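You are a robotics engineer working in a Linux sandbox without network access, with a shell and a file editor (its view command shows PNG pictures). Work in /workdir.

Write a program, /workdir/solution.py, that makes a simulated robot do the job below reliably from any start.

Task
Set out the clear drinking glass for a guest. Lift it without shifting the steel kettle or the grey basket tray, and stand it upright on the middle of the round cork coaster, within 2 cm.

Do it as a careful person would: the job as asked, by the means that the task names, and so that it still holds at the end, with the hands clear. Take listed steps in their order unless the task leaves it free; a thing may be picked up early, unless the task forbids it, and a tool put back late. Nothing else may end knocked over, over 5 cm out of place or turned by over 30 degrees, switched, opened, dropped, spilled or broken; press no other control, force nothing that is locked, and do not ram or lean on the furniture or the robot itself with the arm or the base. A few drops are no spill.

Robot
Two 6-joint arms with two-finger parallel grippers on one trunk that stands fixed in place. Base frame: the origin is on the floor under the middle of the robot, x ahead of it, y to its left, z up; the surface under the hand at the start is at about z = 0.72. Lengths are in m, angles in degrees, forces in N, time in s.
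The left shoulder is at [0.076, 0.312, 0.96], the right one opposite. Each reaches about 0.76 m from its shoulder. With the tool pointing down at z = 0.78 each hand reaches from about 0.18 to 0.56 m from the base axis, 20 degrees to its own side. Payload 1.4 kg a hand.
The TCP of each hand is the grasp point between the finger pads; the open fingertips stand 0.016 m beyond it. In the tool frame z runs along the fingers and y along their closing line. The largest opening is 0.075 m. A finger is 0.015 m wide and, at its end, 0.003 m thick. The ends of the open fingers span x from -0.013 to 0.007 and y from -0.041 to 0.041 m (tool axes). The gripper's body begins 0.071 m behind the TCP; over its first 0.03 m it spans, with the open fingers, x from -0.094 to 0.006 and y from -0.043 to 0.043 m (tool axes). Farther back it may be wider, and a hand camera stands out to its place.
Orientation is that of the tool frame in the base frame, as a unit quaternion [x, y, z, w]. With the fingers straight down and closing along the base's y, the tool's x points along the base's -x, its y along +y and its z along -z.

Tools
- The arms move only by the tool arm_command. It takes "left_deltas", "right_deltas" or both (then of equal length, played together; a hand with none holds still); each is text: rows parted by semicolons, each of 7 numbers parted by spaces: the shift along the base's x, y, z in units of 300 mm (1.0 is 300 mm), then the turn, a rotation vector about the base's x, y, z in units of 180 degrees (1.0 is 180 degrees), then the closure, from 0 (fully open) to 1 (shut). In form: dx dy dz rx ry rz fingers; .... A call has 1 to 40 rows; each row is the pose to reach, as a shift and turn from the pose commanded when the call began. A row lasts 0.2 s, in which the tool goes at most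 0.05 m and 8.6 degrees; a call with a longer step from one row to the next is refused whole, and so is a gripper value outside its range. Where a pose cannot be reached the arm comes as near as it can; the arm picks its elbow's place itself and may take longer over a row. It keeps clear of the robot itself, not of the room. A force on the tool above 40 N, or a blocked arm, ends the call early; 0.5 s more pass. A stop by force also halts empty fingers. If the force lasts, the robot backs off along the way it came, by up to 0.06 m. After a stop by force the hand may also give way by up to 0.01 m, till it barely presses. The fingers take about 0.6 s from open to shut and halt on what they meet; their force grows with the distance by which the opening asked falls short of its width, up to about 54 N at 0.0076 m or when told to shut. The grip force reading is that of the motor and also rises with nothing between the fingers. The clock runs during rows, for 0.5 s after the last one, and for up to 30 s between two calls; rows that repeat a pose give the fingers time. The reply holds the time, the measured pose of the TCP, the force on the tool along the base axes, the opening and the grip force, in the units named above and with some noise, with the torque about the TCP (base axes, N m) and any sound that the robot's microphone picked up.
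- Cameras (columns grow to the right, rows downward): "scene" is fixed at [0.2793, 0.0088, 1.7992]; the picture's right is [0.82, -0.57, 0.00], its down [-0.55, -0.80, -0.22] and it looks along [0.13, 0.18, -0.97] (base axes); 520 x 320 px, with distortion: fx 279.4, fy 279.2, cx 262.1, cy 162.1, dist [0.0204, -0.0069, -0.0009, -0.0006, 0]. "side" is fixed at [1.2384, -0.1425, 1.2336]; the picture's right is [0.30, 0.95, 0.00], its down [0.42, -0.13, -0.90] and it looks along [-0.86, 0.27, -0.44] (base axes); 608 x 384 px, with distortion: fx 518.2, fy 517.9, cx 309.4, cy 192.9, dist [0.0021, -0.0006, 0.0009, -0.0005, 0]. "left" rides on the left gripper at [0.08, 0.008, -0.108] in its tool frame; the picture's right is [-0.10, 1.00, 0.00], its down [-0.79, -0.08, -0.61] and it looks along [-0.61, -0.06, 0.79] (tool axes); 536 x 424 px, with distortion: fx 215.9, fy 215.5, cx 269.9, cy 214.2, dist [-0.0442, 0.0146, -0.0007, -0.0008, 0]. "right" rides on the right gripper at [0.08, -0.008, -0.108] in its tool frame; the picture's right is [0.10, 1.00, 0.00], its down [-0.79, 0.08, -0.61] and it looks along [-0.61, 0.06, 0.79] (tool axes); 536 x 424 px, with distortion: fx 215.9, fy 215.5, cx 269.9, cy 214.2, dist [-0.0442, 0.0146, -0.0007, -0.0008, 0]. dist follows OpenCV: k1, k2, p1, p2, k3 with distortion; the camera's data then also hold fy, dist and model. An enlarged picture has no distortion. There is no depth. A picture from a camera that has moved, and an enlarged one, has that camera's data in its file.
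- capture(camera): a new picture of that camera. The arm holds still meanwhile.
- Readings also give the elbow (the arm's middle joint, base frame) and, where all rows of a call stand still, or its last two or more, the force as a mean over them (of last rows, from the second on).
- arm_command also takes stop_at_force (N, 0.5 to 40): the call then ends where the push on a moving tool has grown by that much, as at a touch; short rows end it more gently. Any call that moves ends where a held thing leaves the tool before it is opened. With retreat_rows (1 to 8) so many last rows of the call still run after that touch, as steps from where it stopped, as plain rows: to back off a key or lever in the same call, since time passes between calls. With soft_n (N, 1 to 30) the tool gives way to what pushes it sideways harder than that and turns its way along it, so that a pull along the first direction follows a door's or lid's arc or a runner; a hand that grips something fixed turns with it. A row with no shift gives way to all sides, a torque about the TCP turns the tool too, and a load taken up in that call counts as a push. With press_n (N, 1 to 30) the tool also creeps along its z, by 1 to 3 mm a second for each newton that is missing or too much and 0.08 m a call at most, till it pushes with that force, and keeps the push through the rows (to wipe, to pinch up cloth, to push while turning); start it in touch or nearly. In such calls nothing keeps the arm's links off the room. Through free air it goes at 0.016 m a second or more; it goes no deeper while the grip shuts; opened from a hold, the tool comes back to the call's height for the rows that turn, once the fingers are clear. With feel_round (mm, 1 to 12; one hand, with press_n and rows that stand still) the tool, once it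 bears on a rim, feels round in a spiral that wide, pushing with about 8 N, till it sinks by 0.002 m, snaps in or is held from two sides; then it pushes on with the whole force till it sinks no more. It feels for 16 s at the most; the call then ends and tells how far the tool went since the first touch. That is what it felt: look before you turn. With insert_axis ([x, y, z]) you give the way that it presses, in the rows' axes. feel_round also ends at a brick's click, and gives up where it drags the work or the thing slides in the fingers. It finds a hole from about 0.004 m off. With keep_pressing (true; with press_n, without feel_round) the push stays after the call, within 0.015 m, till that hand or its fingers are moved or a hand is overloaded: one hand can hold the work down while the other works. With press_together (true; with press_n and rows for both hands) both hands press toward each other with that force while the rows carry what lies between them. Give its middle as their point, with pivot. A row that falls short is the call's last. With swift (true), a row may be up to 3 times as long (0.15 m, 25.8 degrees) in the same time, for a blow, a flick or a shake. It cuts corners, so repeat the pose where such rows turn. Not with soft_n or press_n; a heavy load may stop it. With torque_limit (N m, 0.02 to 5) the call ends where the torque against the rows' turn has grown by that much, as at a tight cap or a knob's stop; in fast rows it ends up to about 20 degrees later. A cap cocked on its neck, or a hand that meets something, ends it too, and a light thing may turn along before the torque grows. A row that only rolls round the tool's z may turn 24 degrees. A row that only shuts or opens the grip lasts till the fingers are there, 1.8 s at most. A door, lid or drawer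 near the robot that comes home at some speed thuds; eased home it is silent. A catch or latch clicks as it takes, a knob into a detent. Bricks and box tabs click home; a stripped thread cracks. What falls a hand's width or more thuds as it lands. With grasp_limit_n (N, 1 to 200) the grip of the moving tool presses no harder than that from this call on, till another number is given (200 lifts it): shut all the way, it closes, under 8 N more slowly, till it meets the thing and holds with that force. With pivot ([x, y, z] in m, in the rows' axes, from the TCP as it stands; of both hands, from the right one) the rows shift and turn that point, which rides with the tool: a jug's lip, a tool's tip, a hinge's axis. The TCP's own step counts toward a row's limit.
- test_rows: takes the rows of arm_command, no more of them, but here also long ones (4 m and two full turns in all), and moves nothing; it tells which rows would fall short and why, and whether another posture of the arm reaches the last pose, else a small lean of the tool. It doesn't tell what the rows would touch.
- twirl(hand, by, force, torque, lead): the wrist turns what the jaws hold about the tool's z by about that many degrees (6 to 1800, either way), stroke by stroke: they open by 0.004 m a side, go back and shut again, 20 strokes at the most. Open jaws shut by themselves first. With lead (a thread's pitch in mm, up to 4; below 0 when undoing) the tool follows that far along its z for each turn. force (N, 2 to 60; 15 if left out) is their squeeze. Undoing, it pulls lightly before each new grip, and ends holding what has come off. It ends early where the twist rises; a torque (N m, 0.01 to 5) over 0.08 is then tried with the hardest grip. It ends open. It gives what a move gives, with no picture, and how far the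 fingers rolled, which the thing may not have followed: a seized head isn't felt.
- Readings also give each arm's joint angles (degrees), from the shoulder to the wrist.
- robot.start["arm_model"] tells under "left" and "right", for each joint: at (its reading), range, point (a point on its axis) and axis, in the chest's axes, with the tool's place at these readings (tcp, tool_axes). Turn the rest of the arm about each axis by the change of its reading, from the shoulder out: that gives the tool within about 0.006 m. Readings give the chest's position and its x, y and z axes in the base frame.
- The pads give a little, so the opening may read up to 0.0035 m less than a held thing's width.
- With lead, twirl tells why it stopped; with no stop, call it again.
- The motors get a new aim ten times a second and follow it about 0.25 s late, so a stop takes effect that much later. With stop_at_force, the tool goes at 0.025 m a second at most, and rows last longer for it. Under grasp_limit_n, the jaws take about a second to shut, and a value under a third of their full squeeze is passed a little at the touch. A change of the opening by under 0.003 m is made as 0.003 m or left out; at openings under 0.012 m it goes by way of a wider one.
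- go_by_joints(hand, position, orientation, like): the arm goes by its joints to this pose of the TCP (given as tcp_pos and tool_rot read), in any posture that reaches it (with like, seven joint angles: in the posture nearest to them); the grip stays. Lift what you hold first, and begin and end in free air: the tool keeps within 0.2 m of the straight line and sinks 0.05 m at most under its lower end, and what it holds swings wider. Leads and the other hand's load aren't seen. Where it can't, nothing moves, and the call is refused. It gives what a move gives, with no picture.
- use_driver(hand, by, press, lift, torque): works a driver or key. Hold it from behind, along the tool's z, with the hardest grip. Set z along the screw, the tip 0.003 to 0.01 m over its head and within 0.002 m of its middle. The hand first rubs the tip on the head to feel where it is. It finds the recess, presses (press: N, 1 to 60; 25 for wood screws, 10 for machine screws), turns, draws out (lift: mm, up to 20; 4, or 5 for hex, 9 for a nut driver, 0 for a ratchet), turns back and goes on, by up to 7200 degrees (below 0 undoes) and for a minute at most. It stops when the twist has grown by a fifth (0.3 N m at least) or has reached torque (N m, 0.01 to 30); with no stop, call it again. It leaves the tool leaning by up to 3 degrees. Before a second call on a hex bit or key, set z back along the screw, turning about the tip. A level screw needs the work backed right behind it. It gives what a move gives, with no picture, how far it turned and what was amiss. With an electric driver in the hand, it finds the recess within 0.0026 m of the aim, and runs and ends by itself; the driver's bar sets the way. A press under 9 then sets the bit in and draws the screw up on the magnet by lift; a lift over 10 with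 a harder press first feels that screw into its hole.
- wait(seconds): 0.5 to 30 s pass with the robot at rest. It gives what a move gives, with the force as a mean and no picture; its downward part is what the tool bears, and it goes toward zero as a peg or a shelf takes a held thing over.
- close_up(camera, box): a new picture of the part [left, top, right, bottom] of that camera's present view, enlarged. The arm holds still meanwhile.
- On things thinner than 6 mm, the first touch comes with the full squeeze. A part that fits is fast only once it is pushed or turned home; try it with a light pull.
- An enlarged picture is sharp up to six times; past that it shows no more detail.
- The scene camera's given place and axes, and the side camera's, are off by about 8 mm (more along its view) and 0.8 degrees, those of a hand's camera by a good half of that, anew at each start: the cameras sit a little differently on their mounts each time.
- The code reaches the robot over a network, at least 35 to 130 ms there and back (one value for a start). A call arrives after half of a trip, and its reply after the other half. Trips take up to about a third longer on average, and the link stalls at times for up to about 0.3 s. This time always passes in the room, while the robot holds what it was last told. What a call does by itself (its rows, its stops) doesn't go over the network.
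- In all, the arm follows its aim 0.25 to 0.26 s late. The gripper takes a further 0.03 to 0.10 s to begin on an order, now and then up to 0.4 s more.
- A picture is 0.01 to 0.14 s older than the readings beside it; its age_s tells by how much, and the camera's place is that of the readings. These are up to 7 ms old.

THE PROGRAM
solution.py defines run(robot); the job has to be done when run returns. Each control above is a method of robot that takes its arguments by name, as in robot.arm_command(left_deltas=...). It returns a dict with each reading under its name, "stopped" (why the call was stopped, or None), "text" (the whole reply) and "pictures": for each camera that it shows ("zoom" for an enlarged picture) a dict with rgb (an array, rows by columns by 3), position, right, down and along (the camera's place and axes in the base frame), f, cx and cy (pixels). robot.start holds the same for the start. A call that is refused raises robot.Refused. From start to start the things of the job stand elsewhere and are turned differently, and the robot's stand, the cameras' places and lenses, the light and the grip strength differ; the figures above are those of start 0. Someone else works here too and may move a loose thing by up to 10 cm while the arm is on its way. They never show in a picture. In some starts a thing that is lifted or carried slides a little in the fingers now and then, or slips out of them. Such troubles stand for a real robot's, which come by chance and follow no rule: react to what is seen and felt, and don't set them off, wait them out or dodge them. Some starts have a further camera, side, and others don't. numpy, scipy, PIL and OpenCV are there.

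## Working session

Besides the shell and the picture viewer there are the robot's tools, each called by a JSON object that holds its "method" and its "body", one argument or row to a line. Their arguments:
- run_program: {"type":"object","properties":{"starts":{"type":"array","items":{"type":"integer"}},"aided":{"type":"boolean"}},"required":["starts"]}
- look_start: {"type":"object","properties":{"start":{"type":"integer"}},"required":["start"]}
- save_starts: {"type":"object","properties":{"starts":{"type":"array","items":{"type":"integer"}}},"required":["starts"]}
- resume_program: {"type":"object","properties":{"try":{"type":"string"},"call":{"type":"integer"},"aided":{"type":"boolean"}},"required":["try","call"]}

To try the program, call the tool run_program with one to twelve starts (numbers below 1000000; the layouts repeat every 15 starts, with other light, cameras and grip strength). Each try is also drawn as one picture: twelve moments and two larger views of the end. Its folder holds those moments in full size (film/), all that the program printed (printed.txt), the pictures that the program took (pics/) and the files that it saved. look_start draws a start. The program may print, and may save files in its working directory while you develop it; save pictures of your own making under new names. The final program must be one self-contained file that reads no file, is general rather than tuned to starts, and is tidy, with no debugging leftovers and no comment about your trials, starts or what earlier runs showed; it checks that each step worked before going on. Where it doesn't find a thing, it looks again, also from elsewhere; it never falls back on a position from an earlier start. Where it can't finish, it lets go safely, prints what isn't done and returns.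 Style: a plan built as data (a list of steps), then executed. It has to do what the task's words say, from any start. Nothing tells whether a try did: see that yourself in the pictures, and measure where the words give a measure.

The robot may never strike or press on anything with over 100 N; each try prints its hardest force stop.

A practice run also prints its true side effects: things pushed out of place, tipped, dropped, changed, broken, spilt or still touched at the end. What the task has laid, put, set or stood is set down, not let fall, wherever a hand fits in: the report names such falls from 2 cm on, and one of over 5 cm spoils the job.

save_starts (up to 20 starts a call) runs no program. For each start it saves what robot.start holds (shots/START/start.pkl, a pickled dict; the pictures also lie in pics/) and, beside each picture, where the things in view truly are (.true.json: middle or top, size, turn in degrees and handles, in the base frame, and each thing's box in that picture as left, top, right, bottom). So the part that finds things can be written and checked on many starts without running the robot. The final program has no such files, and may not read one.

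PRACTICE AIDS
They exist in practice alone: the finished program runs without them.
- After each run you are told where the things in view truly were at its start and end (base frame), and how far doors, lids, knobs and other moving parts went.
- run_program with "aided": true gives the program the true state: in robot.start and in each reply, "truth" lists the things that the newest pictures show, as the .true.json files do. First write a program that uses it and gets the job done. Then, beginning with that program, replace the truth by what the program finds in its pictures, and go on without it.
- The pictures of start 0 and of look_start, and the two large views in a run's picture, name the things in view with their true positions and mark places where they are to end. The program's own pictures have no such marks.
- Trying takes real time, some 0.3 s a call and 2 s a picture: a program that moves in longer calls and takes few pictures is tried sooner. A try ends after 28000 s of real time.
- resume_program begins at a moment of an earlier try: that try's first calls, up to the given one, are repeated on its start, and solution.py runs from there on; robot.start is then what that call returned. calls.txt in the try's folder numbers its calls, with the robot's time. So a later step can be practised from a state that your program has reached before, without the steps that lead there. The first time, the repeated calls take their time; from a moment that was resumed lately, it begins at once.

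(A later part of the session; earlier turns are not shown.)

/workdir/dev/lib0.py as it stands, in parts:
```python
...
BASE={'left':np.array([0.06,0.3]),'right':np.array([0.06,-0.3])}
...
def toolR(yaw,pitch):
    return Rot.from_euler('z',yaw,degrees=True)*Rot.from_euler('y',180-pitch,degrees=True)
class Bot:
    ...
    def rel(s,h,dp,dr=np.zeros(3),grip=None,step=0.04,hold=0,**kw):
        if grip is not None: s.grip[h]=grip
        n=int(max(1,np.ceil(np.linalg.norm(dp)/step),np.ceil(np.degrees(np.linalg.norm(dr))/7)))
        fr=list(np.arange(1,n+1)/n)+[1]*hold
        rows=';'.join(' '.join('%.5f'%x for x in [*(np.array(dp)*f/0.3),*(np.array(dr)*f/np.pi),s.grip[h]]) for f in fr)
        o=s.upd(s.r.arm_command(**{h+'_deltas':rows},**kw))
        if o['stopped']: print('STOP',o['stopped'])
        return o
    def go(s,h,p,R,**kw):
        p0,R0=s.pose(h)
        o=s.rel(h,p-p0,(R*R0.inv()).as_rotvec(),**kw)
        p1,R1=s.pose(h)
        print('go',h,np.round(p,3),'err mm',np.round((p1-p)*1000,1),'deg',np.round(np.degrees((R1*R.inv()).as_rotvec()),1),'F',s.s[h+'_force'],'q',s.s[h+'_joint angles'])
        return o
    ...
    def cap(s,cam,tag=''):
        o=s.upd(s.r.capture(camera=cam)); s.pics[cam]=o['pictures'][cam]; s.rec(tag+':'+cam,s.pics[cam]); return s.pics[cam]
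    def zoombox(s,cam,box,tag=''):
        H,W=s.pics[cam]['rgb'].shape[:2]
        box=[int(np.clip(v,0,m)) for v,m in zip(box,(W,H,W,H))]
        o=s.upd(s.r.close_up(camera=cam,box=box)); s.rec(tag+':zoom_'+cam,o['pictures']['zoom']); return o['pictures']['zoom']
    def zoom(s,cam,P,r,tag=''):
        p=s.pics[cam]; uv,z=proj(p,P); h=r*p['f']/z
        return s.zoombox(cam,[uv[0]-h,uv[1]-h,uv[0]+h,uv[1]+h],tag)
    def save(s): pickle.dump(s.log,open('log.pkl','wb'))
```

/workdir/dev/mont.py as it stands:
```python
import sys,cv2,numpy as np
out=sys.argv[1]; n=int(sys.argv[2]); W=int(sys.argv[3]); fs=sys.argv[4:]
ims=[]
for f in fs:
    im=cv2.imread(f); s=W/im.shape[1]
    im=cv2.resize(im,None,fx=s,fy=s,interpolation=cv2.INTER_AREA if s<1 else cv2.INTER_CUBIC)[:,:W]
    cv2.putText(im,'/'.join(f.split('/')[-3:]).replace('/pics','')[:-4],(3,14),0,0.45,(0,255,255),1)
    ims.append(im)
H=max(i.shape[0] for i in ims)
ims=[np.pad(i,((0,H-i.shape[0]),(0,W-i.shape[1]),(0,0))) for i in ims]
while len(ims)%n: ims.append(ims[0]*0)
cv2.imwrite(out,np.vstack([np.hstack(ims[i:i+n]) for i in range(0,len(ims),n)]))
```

{"method": "run_program", "body": {
  "starts": [5],
  "aided": true
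}}

```text
start 5: the program ran to its end; ended at 13 s after 31 calls; force stops 0; side effects: glass tipped; basket tray is still touched; picture: runs/005_start5/film.png
truly, at the start (base frame, m): drinking glass middle [0.589, 0.121, 0.777], turned -35.0 degrees; coaster top [0.548, -0.275, 0.726], turned -131.0 degrees; steel kettle middle [0.743, 0.154, 0.814], turned -28.0 degrees; coaster middle [0.548, -0.275, 0.723], turned -131.0 degrees; middle zip lip middle [0.613, -0.022, 0.726], turned -41.0 degrees; left zip lip middle [0.569, 0.017, 0.726], turned -41.0 degrees; right zip lip middle [0.658, -0.061, 0.726], turned -41.0 degrees; clear zip bag middle [0.655, 0.025, 0.729]; paper napkin middle [0.653, 0.022, 0.725], its own corners [[0.584, 0.028, 0.724], [0.678, -0.043, 0.725], [0.722, 0.016, 0.725], [0.628, 0.087, 0.725]], 100% lying open; paper napkin middle [0.663, 0.025, 0.724], its own corners [[0.595, 0.041, 0.724], [0.678, -0.043, 0.724], [0.731, 0.01, 0.724], [0.647, 0.093, 0.724]], 100% lying open
truly, at the end (base frame, m): drinking glass middle [0.577, 0.067, 0.754], turned -96.0 degrees; coaster top [0.548, -0.275, 0.726], turned -131.0 degrees; steel kettle middle [0.745, 0.154, 0.814], turned -28.0 degrees; left zip lip middle [0.576, 0.017, 0.726], turned -43.0 degrees; grey basket tray middle [0.686, 0.102, 0.754], turned -40.0 degrees; clear zip bag middle [0.662, 0.022, 0.73]; paper napkin middle [0.66, 0.024, 0.724], its own corners [[0.592, 0.034, 0.724], [0.681, -0.043, 0.724], [0.729, 0.013, 0.725], [0.64, 0.09, 0.724]], 100% lying open; paper napkin middle [0.66, 0.019, 0.725], its own corners [[0.591, 0.028, 0.724], [0.683, -0.046, 0.725], [0.73, 0.011, 0.726], [0.638, 0.085, 0.725]], 100% lying open; paper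 napkin middle [0.67, 0.023, 0.724], its own corners [[0.603, 0.04, 0.724], [0.684, -0.046, 0.724], [0.738, 0.005, 0.726], [0.657, 0.091, 0.724]], 100% lying open; middle zip lip middle [0.62, -0.023, 0.726], turned -43.0 degrees; kettle lid middle [0.727, 0.163, 0.899], turned to -0.0 degrees (shut 0.0, open 82.0); coaster middle [0.548, -0.275, 0.723], turned -131.0 degrees; right zip lip middle [0.663, -0.064, 0.726], turned -43.0 degrees; kettle switch middle [0.813, 0.118, 0.905], turned to 0.0 degrees (shut 0.0, open 14.0)
truly, parts that move: kettle lid turns from 0 (shut) to 82 (open) degrees: -0 at the start, -0 to -0 on the way, -0 at the end; kettle switch turns from 0 (shut) to 14 (open) degrees: 0 at the start, 0 to 0 on the way, 0 at the end
go left [0.475 0.159 0.932] err mm [-4.6  1.4 -1.2] deg [ 0.3  0.4 -0.4] F [-7.2, 2.7, -2.7] q [18.7, 15.1, 0.0, 102.7, 27.6, 90.0, -0.4]
go left [0.475 0.159 0.932] err mm [-0.  -0.6  0. ] deg [-0.1 -0.  -0. ] F [-6.3, 1.9, -0.8] q [18.7, 15.7, 0.0, 101.9, 27.3, 89.9, 0.0]
go left [0.513 0.147 0.872] err mm [-1.5 -0.9  2. ] deg [-0.1 -0.  -0. ] F [-4.7, 1.4, 1.0] q [18.8, 27.7, 0.0, 98.9, 18.3, 89.9, 0.1]
go left [0.513 0.147 0.872] err mm [ 0.9 -0.4 -0.7] deg [-0.1 -0.   0.1] F [-4.5, 1.4, 0.0] q [18.7, 28.4, 0.0, 98.5, 18.1, 89.9, 0.0]
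go left [0.589 0.121 0.872] err mm [ 4.6 -0.5  5. ] deg [-0.4 -1.1  0. ] F [-10.7, 4.2, -0.7] q [18.6, 45.8, 0.0, 68.7, 29.4, 89.9, 0.0]
go left [0.589 0.121 0.872] err mm [ 1.2 -0.4 -0.2] deg [0.1 0.3 0.1] F [-5.7, 2.2, 0.9] q [18.7, 46.4, 0.0, 68.2, 30.7, 90.1, 0.1]
go left [0.589 0.121 0.852] err mm [1.1 1.3 1.3] deg [-0.1 -0.   0.2] F [0.3, -0.9, 1.9] q [18.5, 47.0, 0.0, 71.6, 26.2, 90.0, 0.1]
go left [0.589 0.121 0.852] err mm [ 0.4  0.2 -0.4] deg [-0.1 -0.   0.2] F [0.6, -0.4, 1.7] q [18.7, 47.1, 0.0, 72.0, 25.9, 90.1, 0.1]
go left [0.532 0.14  0.832] err mm [ 17.7 -11.7  16.8] deg [-2.3 -4.  -0.4] F [6.7, -2.2, 3.0] q [19.0, 35.8, 0.0, 94.3, 10.4, 89.3, 0.5]
go left [0.532 0.14  0.832] err mm [  2.6 -13.9   9.3] deg [-2.9 -1.5 -1.2] F [1.1, -2.5, 4.7] q [19.3, 35.0, 0.0, 96.5, 11.2, 87.7, 0.7]
go left [0.532 0.14  0.812] err mm [-14.2  14.4 -10.1] deg [3.  3.8 0.6] F [-3.7, -0.2, 6.1] q [18.2, 38.4, 0.0, 97.8, 13.3, 91.5, -0.7]
go left [0.532 0.14  0.812] err mm [-13.9  12.4  -9.5] deg [2.8 3.6 0.6] F [-3.8, 1.2, 6.7] q [18.4, 38.4, 0.0, 97.8, 13.1, 91.4, -0.6]
```

```bash
cd /workdir; ls runs/005_start5 runs/005_start5/pics; python3 dev/mont.py view/m.png 3 600 $(ls runs/005_start5/pics/*.png | grep -v 000_ | head -12);  python3 dev/mont.py view/m2.png 3 600 $(ls runs/005_start5/pics/*.png | grep -v 000_ | tail -n +13)
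```

```text
runs/005_start5:
calls.txt
film
film.png
log.pkl
pics
printed.txt
solution.py

runs/005_start5/pics:
000_left.json
000_left.png
000_right.json
000_right.png
000_scene.json
000_scene.png
000_side.json
000_side.png
003_left.json
003_left.png
004_zoom.json
004_zoom.png
005_zoom.json
005_zoom.png
009_left.json
009_left.png
010_zoom.json
010_zoom.png
011_zoom.json
011_zoom.png
014_left.json
014_left.png
015_zoom.json
015_zoom.png
016_zoom.json
016_zoom.png
019_left.json
019_left.png
020_zoom.json
020_zoom.png
021_zoom.json
021_zoom.png
025_left.json
025_left.png
026_zoom.json
026_zoom.png
027_zoom.json
027_zoom.png
030_left.json
030_left.png
031_zoom.json
031_zoom.png
032_zoom.json
032_zoom.png
033_zoom.json
033_zoom.png
```

View /workdir/view/m.png

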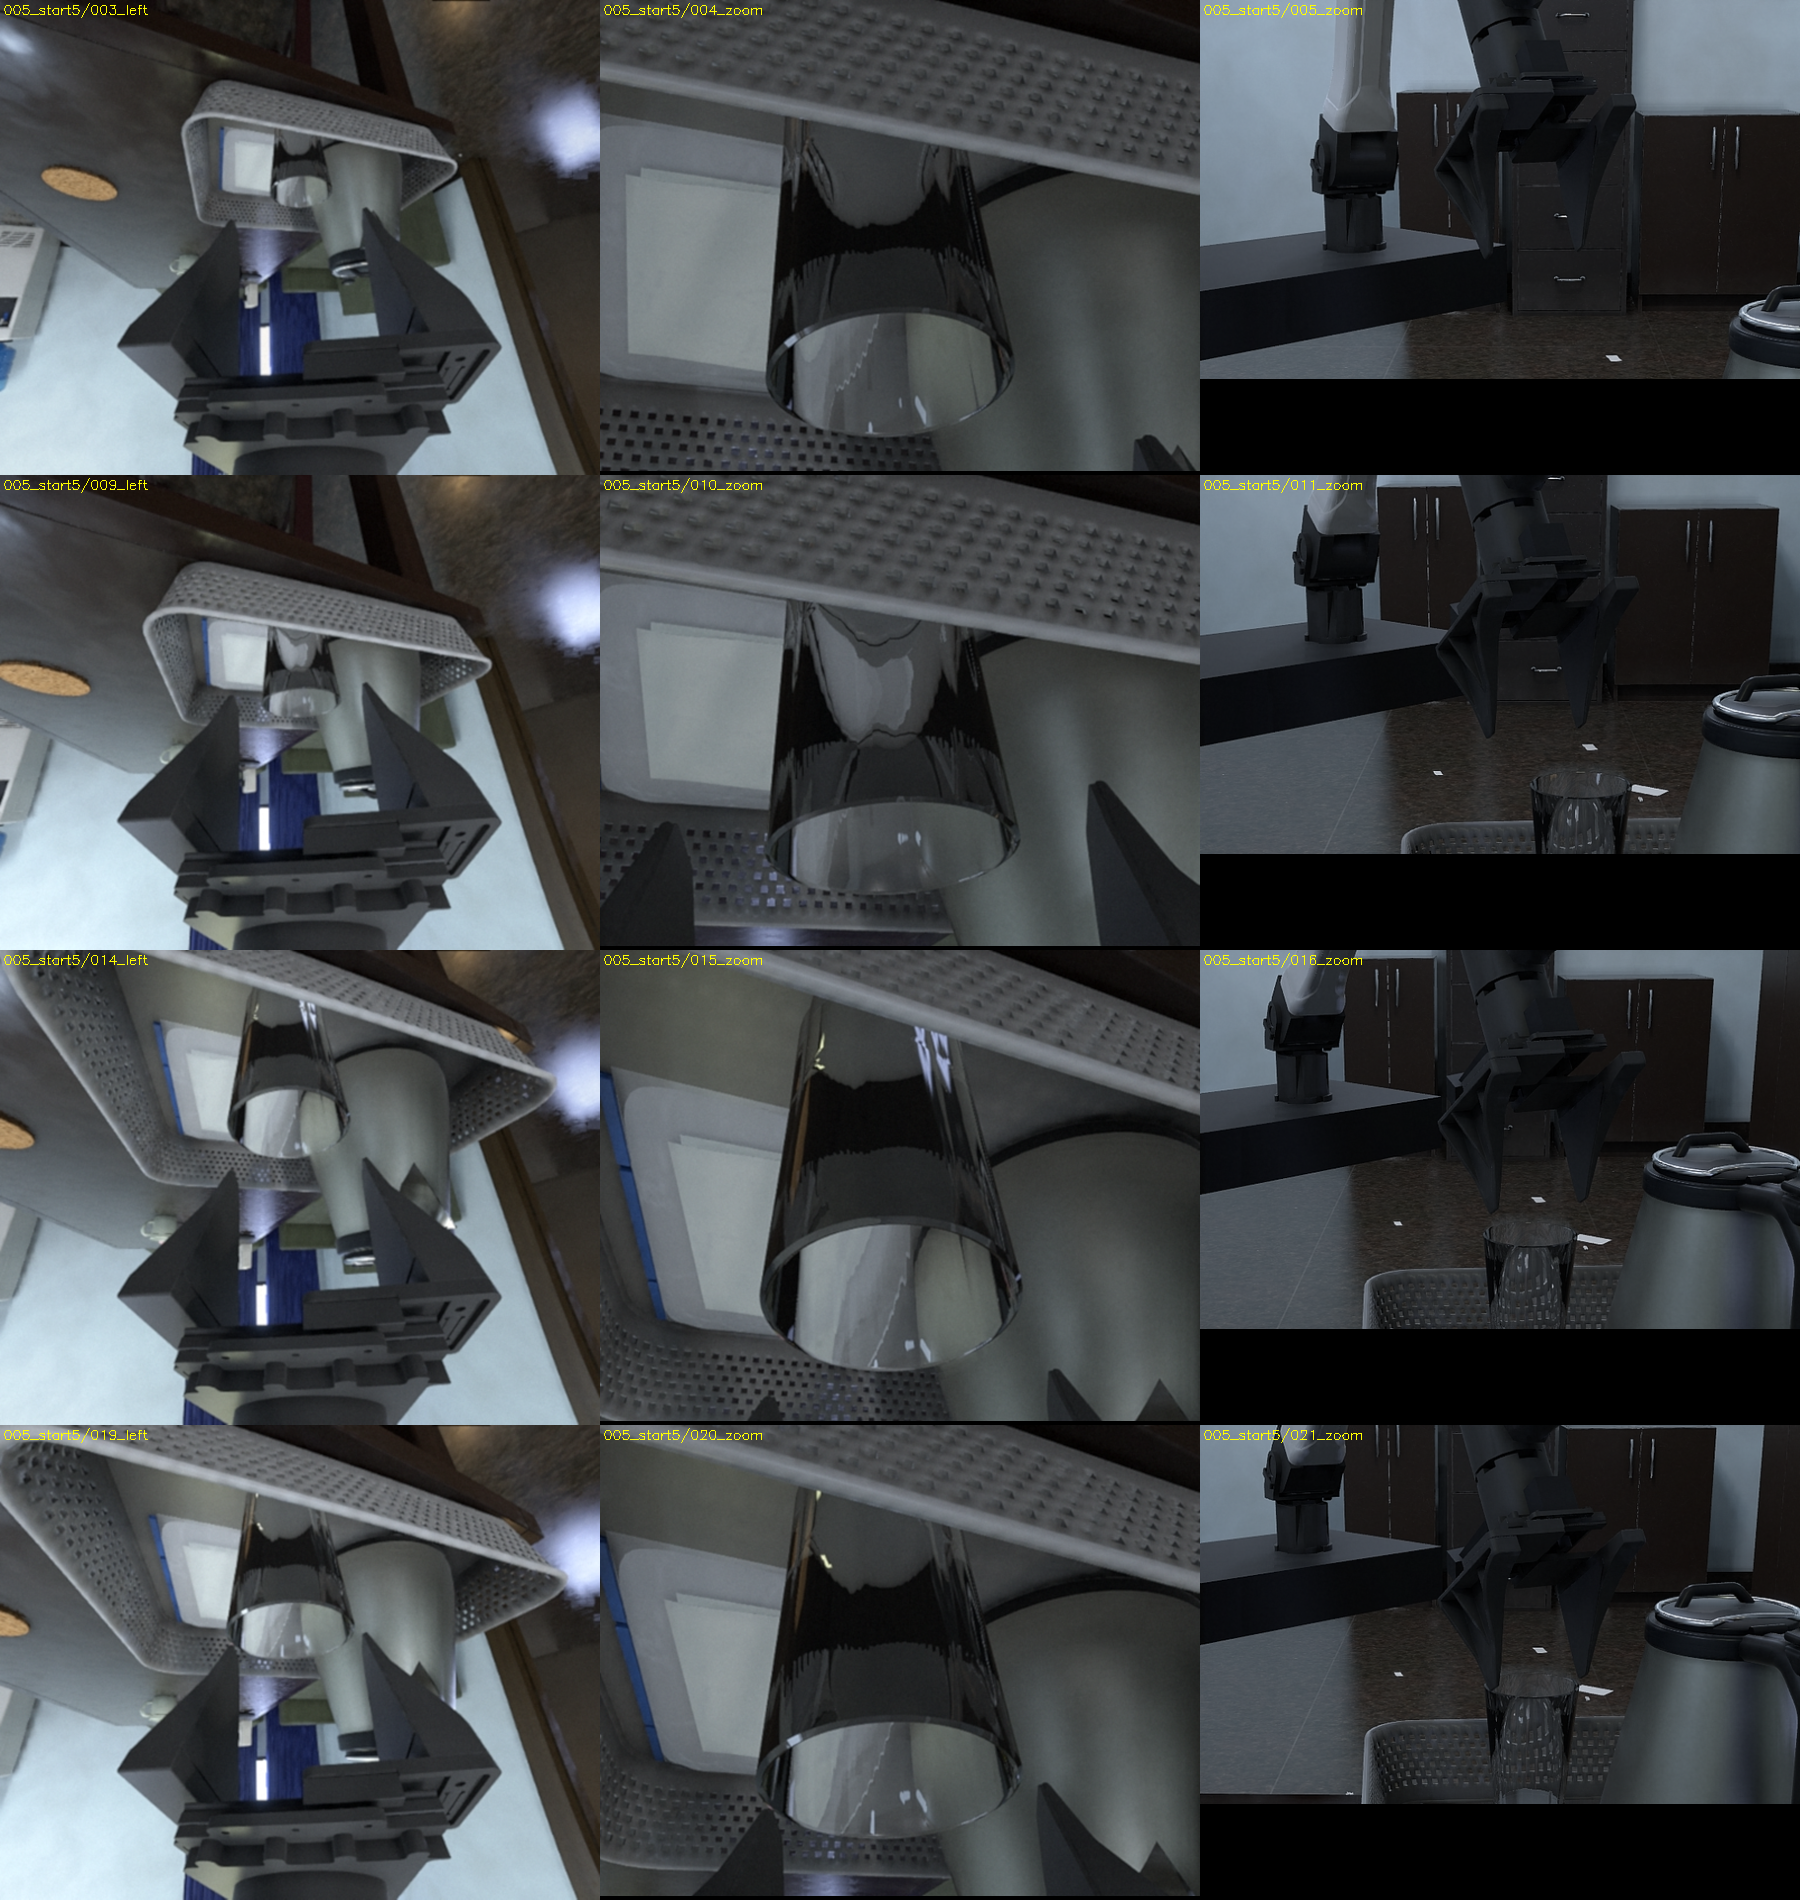

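View /workdir/view/m2.png

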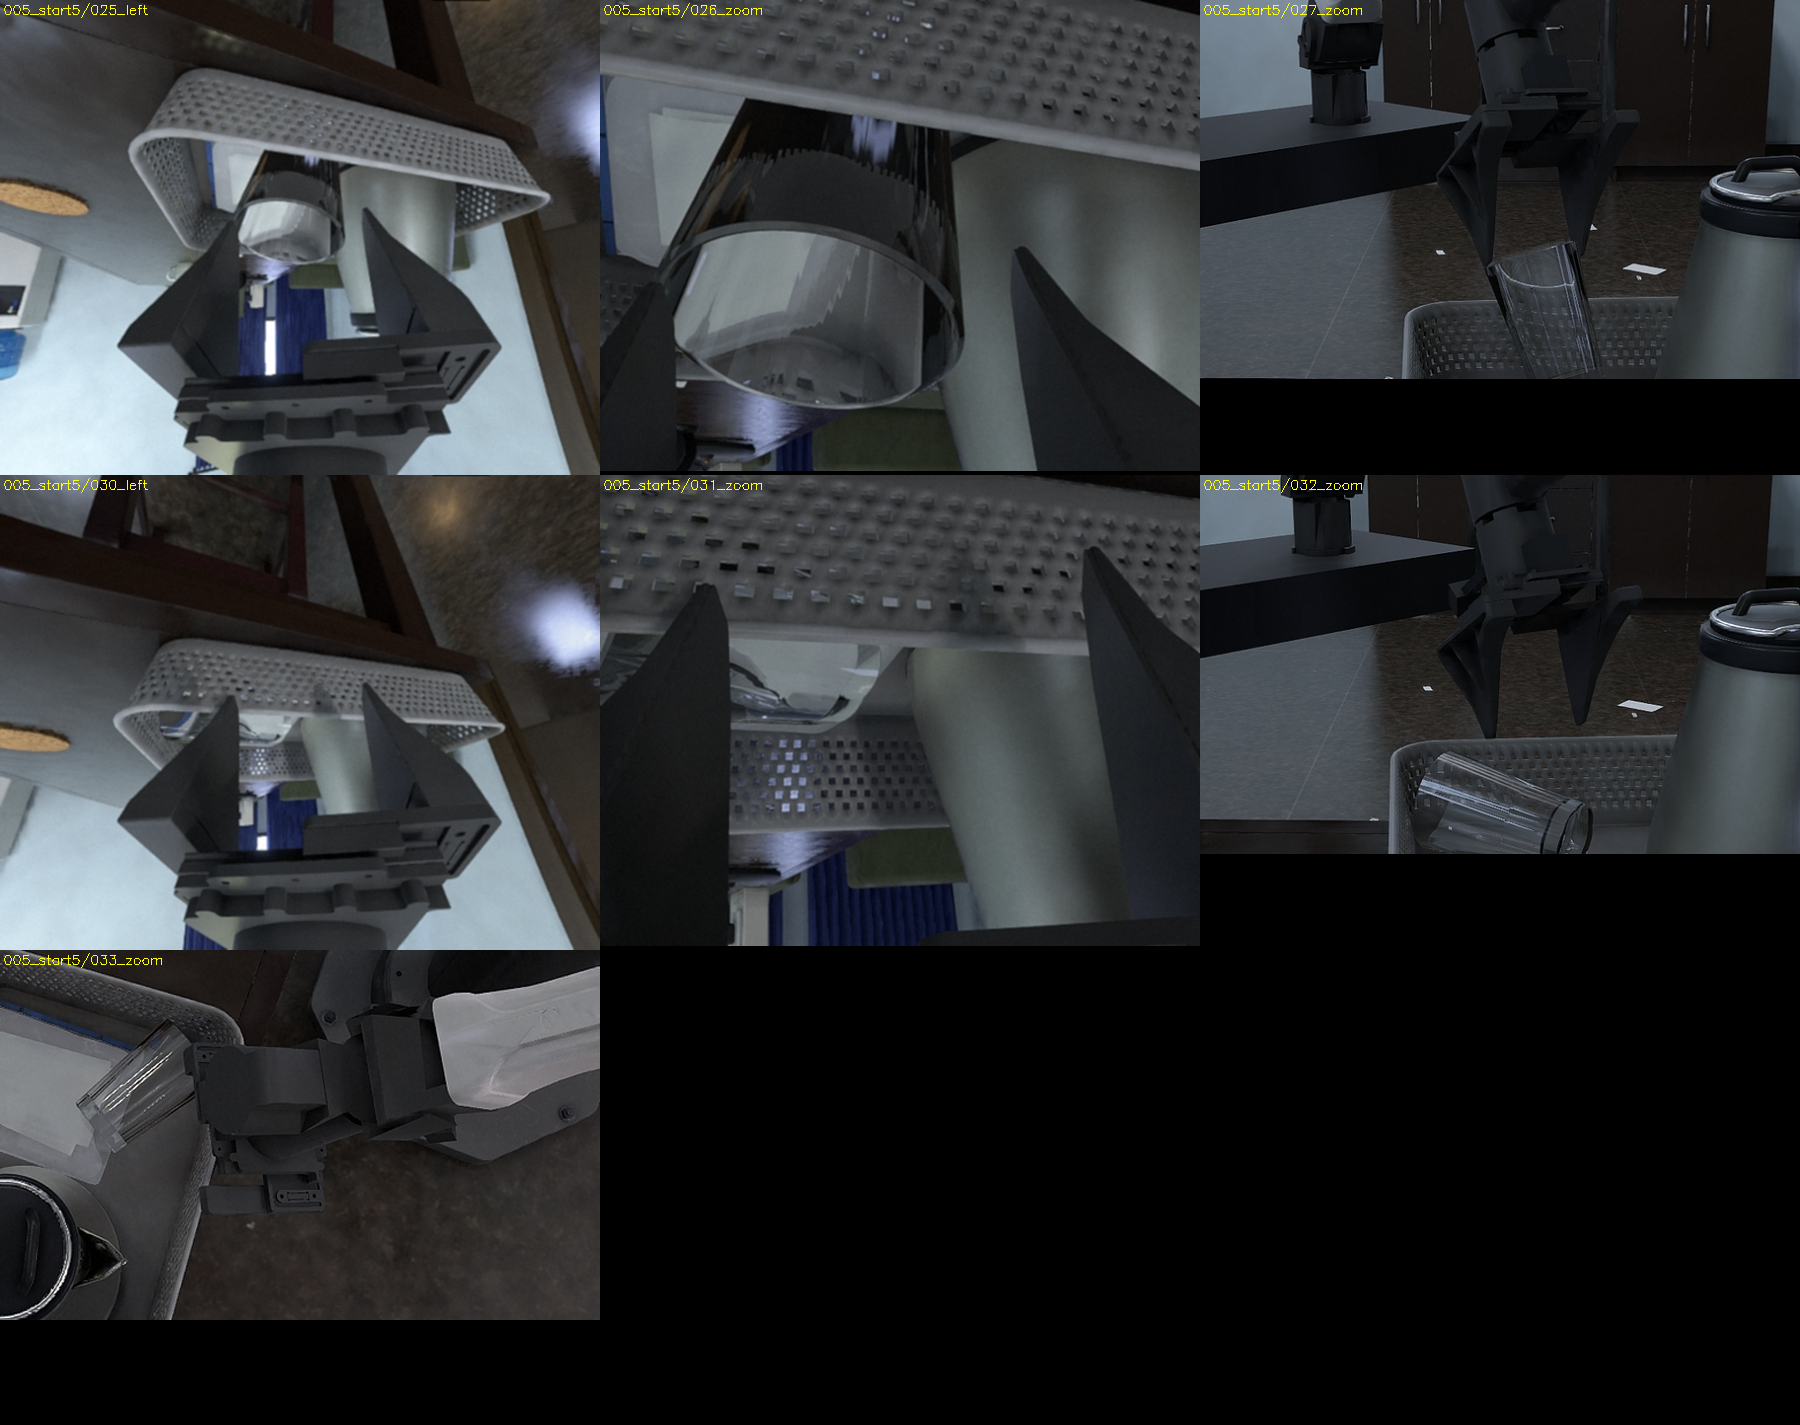

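```bash
cd /workdir; cat > dev/e2.py <<'E'
def polar(h,yaw,r,z): return np.r_[BASE[h]+r*np.array([np.cos(np.radians(yaw)),np.sin(np.radians(yaw))]),z]
def run(robot):
    b=Bot(robot)
    g=np.array(b.T['drinking glass']['centre']); c=np.array(b.T['coaster']['centre'])
    for h,sg in (('left',1),('right',-1)):
        b.go(h,polar(h,sg*45,0.25,1.02),toolR(sg*45,20))
    b.cap('scene','park')
    g=np.array(b.T['drinking glass']['centre'])
    b.zoom('scene',g,0.22,'park'); b.zoom('scene',g,0.09,'park'); b.zoom('scene',c,0.09,'coaster')
    h=min(BASE,key=lambda h:np.linalg.norm(g[:2]-BASE[h]))
    d=g[:2]-BASE[h]; yaw=np.degrees(np.arctan2(d[1],d[0])); u=np.r_[d/np.linalg.norm(d),0]
    rng=np.random.default_rng(int(abs(b.pics['scene']['position'][0])*1e4))
    pitch=rng.uniform(28,45); print('pitch',pitch)
    R=toolR(yaw,pitch)
    for i,(back,up) in enumerate([(0.12,0.12),(0.06,0.07),(0.03,0.045)]):
        g=np.array(b.T['drinking glass']['centre']);G=np.r_[g[:2],0.831]
        b.go(h,G-u*back+[0,0,up],R); b.go(h,G-u*back+[0,0,up],R)
        b.cap(h,str(i)); b.zoom(h,g+[0,0,0.04],0.075,str(i))
        if i==0:
            b.zoombox(h,[150,140,390,330],'fopen')
            b.rel(h,np.zeros(3),grip=1,hold=3); b.zoombox(h,[150,140,390,330],'fshut')
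            b.rel(h,np.zeros(3),grip=0,hold=3)
    b.save()
E
cat dev/lib0.py dev/e2.py > solution.py
```

```text
(no output)
```

{"method": "run_program", "body": {
  "starts": [0,1,2,3,4,5,6,7,8,9,10,11],
  "aided": true
}}

```text
start 0: the program ran to its end; ended at 15 s after 22 calls; force stops 0; side effects: none; picture: runs/006_start0/film.png
truly, at the start (base frame, m): drinking glass middle [0.589, 0.121, 0.777], turned -35.0 degrees; coaster top [0.455, -0.117, 0.726], turned -77.0 degrees; steel kettle middle [0.743, 0.154, 0.814], turned -28.0 degrees; coaster middle [0.455, -0.117, 0.723], turned -77.0 degrees; left zip lip middle [0.569, 0.017, 0.726], turned -41.0 degrees; middle zip lip middle [0.613, -0.022, 0.726], turned -41.0 degrees; right zip lip middle [0.658, -0.061, 0.726], turned -41.0 degrees; clear zip bag middle [0.655, 0.025, 0.729]; paper napkin middle [0.653, 0.022, 0.725], its own corners [[0.584, 0.028, 0.724], [0.678, -0.043, 0.725], [0.722, 0.016, 0.725], [0.628, 0.087, 0.725]], 100% lying open; paper napkin middle [0.663, 0.025, 0.724], its own corners [[0.595, 0.041, 0.724], [0.678, -0.043, 0.724], [0.731, 0.01, 0.724], [0.647, 0.093, 0.724]], 100% lying open
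truly, at the end (base frame, m): drinking glass middle [0.589, 0.121, 0.777], turned -35.0 degrees; coaster top [0.455, -0.117, 0.726], turned -77.0 degrees; steel kettle middle [0.743, 0.154, 0.814], turned -28.0 degrees; kettle lid middle [0.726, 0.163, 0.899], turned to -0.0 degrees (shut 0.0, open 82.0); grey basket tray middle [0.684, 0.103, 0.754], turned -41.0 degrees; left zip lip middle [0.569, 0.017, 0.726], turned -41.0 degrees; left bag zip middle [0.569, 0.017, 0.724], turned -41.0 degrees; clear zip bag middle [0.655, 0.025, 0.729]; paper napkin middle [0.653, 0.026, 0.724], its own corners [[0.584, 0.034, 0.724], [0.675, -0.04, 0.724], [0.722, 0.018, 0.724], [0.63, 0.092, 0.724]], 100% lying open; paper napkin middle [0.653, 0.022, 0.725], its own corners [[0.584, 0.028, 0.724], [0.678, -0.043, 0.725], [0.722, 0.016, 0.725], [0.628, 0.087, 0.725]], 100% lying open; paper napkin middle [0.663, 0.025, 0.724], its own corners [[0.595, 0.041, 0.724], [0.678, -0.043, 0.724], [0.731, 0.01, 0.724], [0.647, 0.093, 0.724]], 100% lying open; middle zip lip middle [0.613, -0.022, 0.726], turned -41.0 degrees; middle bag zip middle [0.613, -0.022, 0.724], turned -41.0 degrees; kettle switch middle [0.812, 0.117, 0.905], turned to 0.0 degrees (shut 0.0, open 14.0); right zip lip middle [0.658, -0.061, 0.726], turned -41.0 degrees; right bag zip middle [0.658, -0.061, 0.724], turned -41.0 degrees
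truly, parts that move: kettle lid turns from 0 (shut) to 82 (open) degrees: -0 at the start, -0 to -0 on the way, -0 at the end; kettle switch turns from 0 (shut) to 14 (open) degrees: 0 at the start, 0 to 0 on the way, 0 at the end
go left [0.237 0.477 1.02 ] err mm [2.5 1.9 0.1] deg [ 0.1 -0.1 -0.5] F [1.6, 0.2, 0.2] q [-45.0, -12.5, 0.0, 106.5, 65.8, 89.9, -0.4]
go right [ 0.237 -0.477  1.02 ] err mm [-2.6  1.8 -0.9] deg [-0.4  0.3 -0.2] F [-2.6, 4.8, -4.4] q [-44.7, -13.7, 0.0, 107.5, 66.2, 90.7, 0.4]
pitch 33.72178650195547
go left [0.475 0.159 0.951] err mm [-5.2  1.3  1.3] deg [-0.1  0.4  1. ] F [-6.7, 3.0, -2.3] q [18.8, 14.9, 0.0, 97.5, 34.2, 90.4, 1.0]
go left [0.475 0.159 0.951] err mm [ 0.1 -0.7  0.4] deg [ 0.2 -0.  -0.2] F [-3.2, 1.0, -2.3] q [18.8, 16.0, 0.0, 96.5, 33.8, 90.2, -0.1]
go left [0.532 0.14  0.901] err mm [-2.4  0.8  0.4] deg [ 0.2  0.3 -0.1] F [-3.8, 0.3, 0.8] q [18.7, 31.0, 0.0, 86.5, 29.2, 90.0, -0.2]
go left [0.532 0.14  0.901] err mm [ 2.3 -0.9  2.2] deg [-0.2 -0.5 -0.1] F [-6.1, 2.1, -0.2] q [18.7, 31.1, 0.0, 86.3, 28.2, 89.9, -0.1]
go left [0.561 0.131 0.876] err mm [-2.  -0.6 -3.3] deg [ 0.1  0.4 -0.2] F [-8.6, 2.3, -0.4] q [18.8, 39.5, 0.0, 79.5, 27.6, 89.9, -0.1]
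go left [0.561 0.131 0.876] err mm [ 1.7 -1.7  0.5] deg [-0.2 -0.3  0. ] F [-5.1, 0.8, -0.5] q [18.8, 39.6, 0.0, 78.7, 27.7, 90.0, 0.2]

start 1: the program ran to its end; ended at 18 s after 22 calls; force stops 0; side effects: none; picture: runs/006_start1/film.png
truly, at the start (base frame, m): drinking glass middle [0.624, 0.086, 0.777], turned -35.0 degrees; coaster top [0.617, -0.234, 0.726], turned 101.0 degrees; steel kettle middle [0.779, 0.118, 0.814], turned -28.0 degrees; left zip lip middle [0.604, -0.019, 0.726], turned -41.0 degrees; coaster middle [0.617, -0.234, 0.723], turned 101.0 degrees; middle zip lip middle [0.649, -0.058, 0.726], turned -41.0 degrees; kettle lid middle [0.762, 0.127, 0.899], turned to -0.0 degrees (shut 0.0, open 82.0); clear zip bag middle [0.69, -0.01, 0.729]; paper napkin middle [0.688, -0.009, 0.724], its own corners [[0.619, -0.001, 0.724], [0.711, -0.075, 0.724], [0.757, -0.018, 0.724], [0.665, 0.056, 0.724]], 100% lying open; paper napkin middle [0.688, -0.014, 0.725], its own corners [[0.619, -0.008, 0.724], [0.713, -0.079, 0.725], [0.758, -0.02, 0.725], [0.664, 0.051, 0.725]], 100% lying open
truly, at the end (base frame, m): drinking glass middle [0.624, 0.086, 0.777], turned -35.0 degrees; coaster top [0.617, -0.234, 0.726], turned 101.0 degrees; steel kettle middle [0.779, 0.118, 0.814], turned -28.0 degrees; kettle lid middle [0.762, 0.127, 0.899], turned to -0.0 degrees (shut 0.0, open 82.0); grey basket tray middle [0.719, 0.067, 0.754], turned -41.0 degrees; left zip lip middle [0.604, -0.019, 0.726], turned -41.0 degrees; left bag zip middle [0.604, -0.019, 0.724], turned -41.0 degrees; clear zip bag middle [0.69, -0.01, 0.729]; paper napkin middle [0.688, -0.009, 0.724], its own corners [[0.619, -0.001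, 0.724], [0.711, -0.075, 0.724], [0.757, -0.018, 0.724], [0.665, 0.056, 0.724]], 100% lying open; paper napkin middle [0.688, -0.014, 0.725], its own corners [[0.619, -0.008, 0.724], [0.713, -0.079, 0.725], [0.758, -0.02, 0.725], [0.664, 0.051, 0.725]], 100% lying open; paper napkin middle [0.698, -0.01, 0.724], its own corners [[0.63, 0.005, 0.724], [0.714, -0.078, 0.724], [0.766, -0.026, 0.724], [0.683, 0.058, 0.724]], 100% lying open; middle zip lip middle [0.649, -0.058, 0.726], turned -41.0 degrees; middle bag zip middle [0.649, -0.058, 0.724], turned -41.0 degrees; kettle switch middle [0.847, 0.082, 0.905], turned to 0.0 degrees (shut 0.0, open 14.0); right zip lip middle [0.694, -0.096, 0.726], turned -41.0 degrees; right bag zip middle [0.694, -0.096, 0.724], turned -41.0 degrees
truly, parts that move: kettle lid turns from 0 (shut) to 82 (open) degrees: -0 at the start, -0 to -0 on the way, -0 at the end; kettle switch turns from 0 (shut) to 14 (open) degrees: 0 at the start, 0 to 0 on the way, 0 at the end
go left [0.237 0.477 1.02 ] err mm [-4.8 -2.8 -3.8] deg [-0.1  0.5  0.3] F [-1.5, -2.5, -1.8] q [-45.1, -13.9, 0.0, 108.3, 66.0, 90.4, 0.1]
go right [ 0.237 -0.477  1.02 ] err mm [0.6 2.6 1.7] deg [0.4 0.5 0. ] F [-0.7, 3.2, 0.0] q [-44.4, -12.6, 0.0, 106.0, 67.3, 90.2, 0.5]
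pitch 31.43174214300592
go left [0.512 0.129 0.951] err mm [5.4 3.2 6.3] deg [-0.4 -0.7  0.4] F [-9.6, 4.0, -2.7] q [20.1, 28.1, 0.0, 77.7, 42.0, 89.8, -0.2]
go left [0.512 0.129 0.951] err mm [2.8 0.1 3.9] deg [-0.5 -0.3 -0.3] F [2.7, 0.4, 2.3] q [20.5, 28.1, 0.0, 78.2, 41.9, 89.5, -0.2]
go left [0.568 0.107 0.901] err mm [-2.8  2.  -0.3] deg [ 0.1  0.3 -0.3] F [-12.0, 3.7, -2.1] q [20.7, 43.6, 0.0, 65.1, 40.2, 89.8, -0.3]
go left [0.568 0.107 0.901] err mm [ 0.5 -0.7 -0.9] deg [ 0.   0.2 -0.1] F [-10.8, 4.5, -2.2] q [20.8, 44.7, 0.0, 63.5, 40.6, 89.9, 0.0]
go left [0.596 0.097 0.876] err mm [ 1.5 -1.4 -1. ] deg [ 0.   0.2 -0.1] F [-7.0, 2.8, -0.8] q [20.8, 54.8, 0.0, 50.9, 43.0, 90.0, 0.0]
go left [0.596 0.097 0.876] err mm [-0.2 -0.1 -6.4] deg [0.1 0.5 0.2] F [5.9, -2.1, -0.6] q [20.8, 54.8, 0.0, 52.2, 42.2, 90.0, 0.2]

start 2: the program ran to its end; ended at 17 s after 22 calls; force stops 0; side effects: none; picture: runs/006_start2/film.png
truly, at the start (base frame, m): drinking glass middle [0.589, 0.121, 0.777], turned -35.0 degrees; coaster top [0.486, -0.192, 0.726], turned 16.0 degrees; steel kettle middle [0.743, 0.154, 0.814], turned -28.0 degrees; coaster middle [0.486, -0.192, 0.723], turned 16.0 degrees; left zip lip middle [0.569, 0.017, 0.726], turned -41.0 degrees; middle zip lip middle [0.613, -0.022, 0.726], turned -41.0 degrees; right zip lip middle [0.658, -0.061, 0.726], turned -41.0 degrees; clear zip bag middle [0.655, 0.025, 0.729]; paper napkin middle [0.653, 0.022, 0.725], its own corners [[0.584, 0.028, 0.724], [0.678, -0.043, 0.725], [0.722, 0.016, 0.725], [0.628, 0.087, 0.725]], 100% lying open
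truly, at the end (base frame, m): drinking glass middle [0.589, 0.121, 0.777], turned -35.0 degrees; coaster top [0.486, -0.192, 0.726], turned 16.0 degrees; steel kettle middle [0.743, 0.154, 0.814], turned -28.0 degrees; kettle lid middle [0.726, 0.163, 0.899], turned to -0.0 degrees (shut 0.0, open 82.0); grey basket tray middle [0.684, 0.103, 0.754], turned -41.0 degrees; left zip lip middle [0.569, 0.017, 0.726], turned -41.0 degrees; left bag zip middle [0.569, 0.017, 0.724], turned -41.0 degrees; clear zip bag middle [0.655, 0.025, 0.729]; paper napkin middle [0.653, 0.026, 0.724], its own corners [[0.584, 0.034, 0.724], [0.675, -0.04, 0.724], [0.722, 0.018, 0.724], [0.63, 0.092, 0.724]], 100% lying open; paper napkin middle [0.653, 0.022, 0.725], its own corners [[0.584, 0.028, 0.724], [0.678, -0.043, 0.725], [0.722, 0.016, 0.725], [0.628, 0.087, 0.725]], 100% lying open; paper napkin middle [0.663, 0.025, 0.724], its own corners [[0.595, 0.041, 0.724], [0.678, -0.043, 0.724], [0.731, 0.01, 0.724], [0.647, 0.093, 0.724]], 100% lying open; middle zip lip middle [0.613, -0.022, 0.726], turned -41.0 degrees; middle bag zip middle [0.613, -0.022, 0.724], turned -41.0 degrees; kettle switch middle [0.812, 0.117, 0.905], turned to 0.0 degrees (shut 0.0, open 14.0); right zip lip middle [0.658, -0.061, 0.726], turned -41.0 degrees; coaster middle [0.486, -0.192, 0.723], turned 16.0 degrees
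truly, parts that move: kettle lid turns from 0 (shut) to 82 (open) degrees: -0 at the start, -0 to -0 on the way, -0 at the end; kettle switch turns from 0 (shut) to 14 (open) degrees: 0 at the start, 0 to 0 on the way, 0 at the end
go left [0.237 0.477 1.02 ] err mm [ 0.9 -1.1 -0.5] deg [-0.4  0.2 -0.5] F [4.3, 1.6, 2.1] q [-44.8, -12.6, 0.0, 106.6, 66.5, 89.7, -0.3]
go right [ 0.237 -0.477  1.02 ] err mm [-1.9  1.4 -1.9] deg [ 0.4  0.5 -0.5] F [-1.1, 2.1, -3.4] q [-45.0, -13.0, 0.0, 107.1, 66.5, 90.2, 0.4]
pitch 30.792917203231198
go left [0.475 0.159 0.951] err mm [-4.7  4.1  0.1] deg [ 0.3 -0.1  1.1] F [-7.6, 2.7, -3.5] q [18.6, 17.0, 0.0, 94.1, 38.1, 90.8, 0.7]
go left [0.475 0.159 0.951] err mm [ 3.1 -0.8  1. ] deg [-0.2 -0.5  0. ] F [-5.7, 1.8, -2.6] q [18.7, 18.5, 0.0, 92.1, 38.1, 90.1, 0.1]
go left [0.532 0.14  0.901] err mm [-2.7  0.2 -0.3] deg [-0.   0.6 -0.4] F [-7.6, 3.2, -1.4] q [18.7, 33.4, 0.0, 81.7, 34.5, 89.6, -0.3]
go left [0.532 0.14  0.901] err mm [ 1.3 -0.3  2.2] deg [-0.1 -0.1 -0.1] F [-7.0, 2.5, -1.5] q [18.6, 33.8, 0.0, 80.9, 34.5, 89.9, -0.1]
go left [0.561 0.131 0.876] err mm [-0.8  0.3 -1.5] deg [ 0.1  0.1 -0.2] F [-9.5, 3.9, -0.7] q [18.7, 41.9, 0.0, 74.0, 33.5, 89.9, -0.1]
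go left [0.561 0.131 0.876] err mm [ 2.  -0.6  1.4] deg [-0.1 -0.4 -0.1] F [-5.5, 1.8, -0.4] q [18.7, 42.0, 0.0, 73.3, 33.6, 89.9, -0.1]

start 3: the program ran to its end; ended at 17 s after 22 calls; force stops 0; side effects: none; picture: runs/006_start3/film.png
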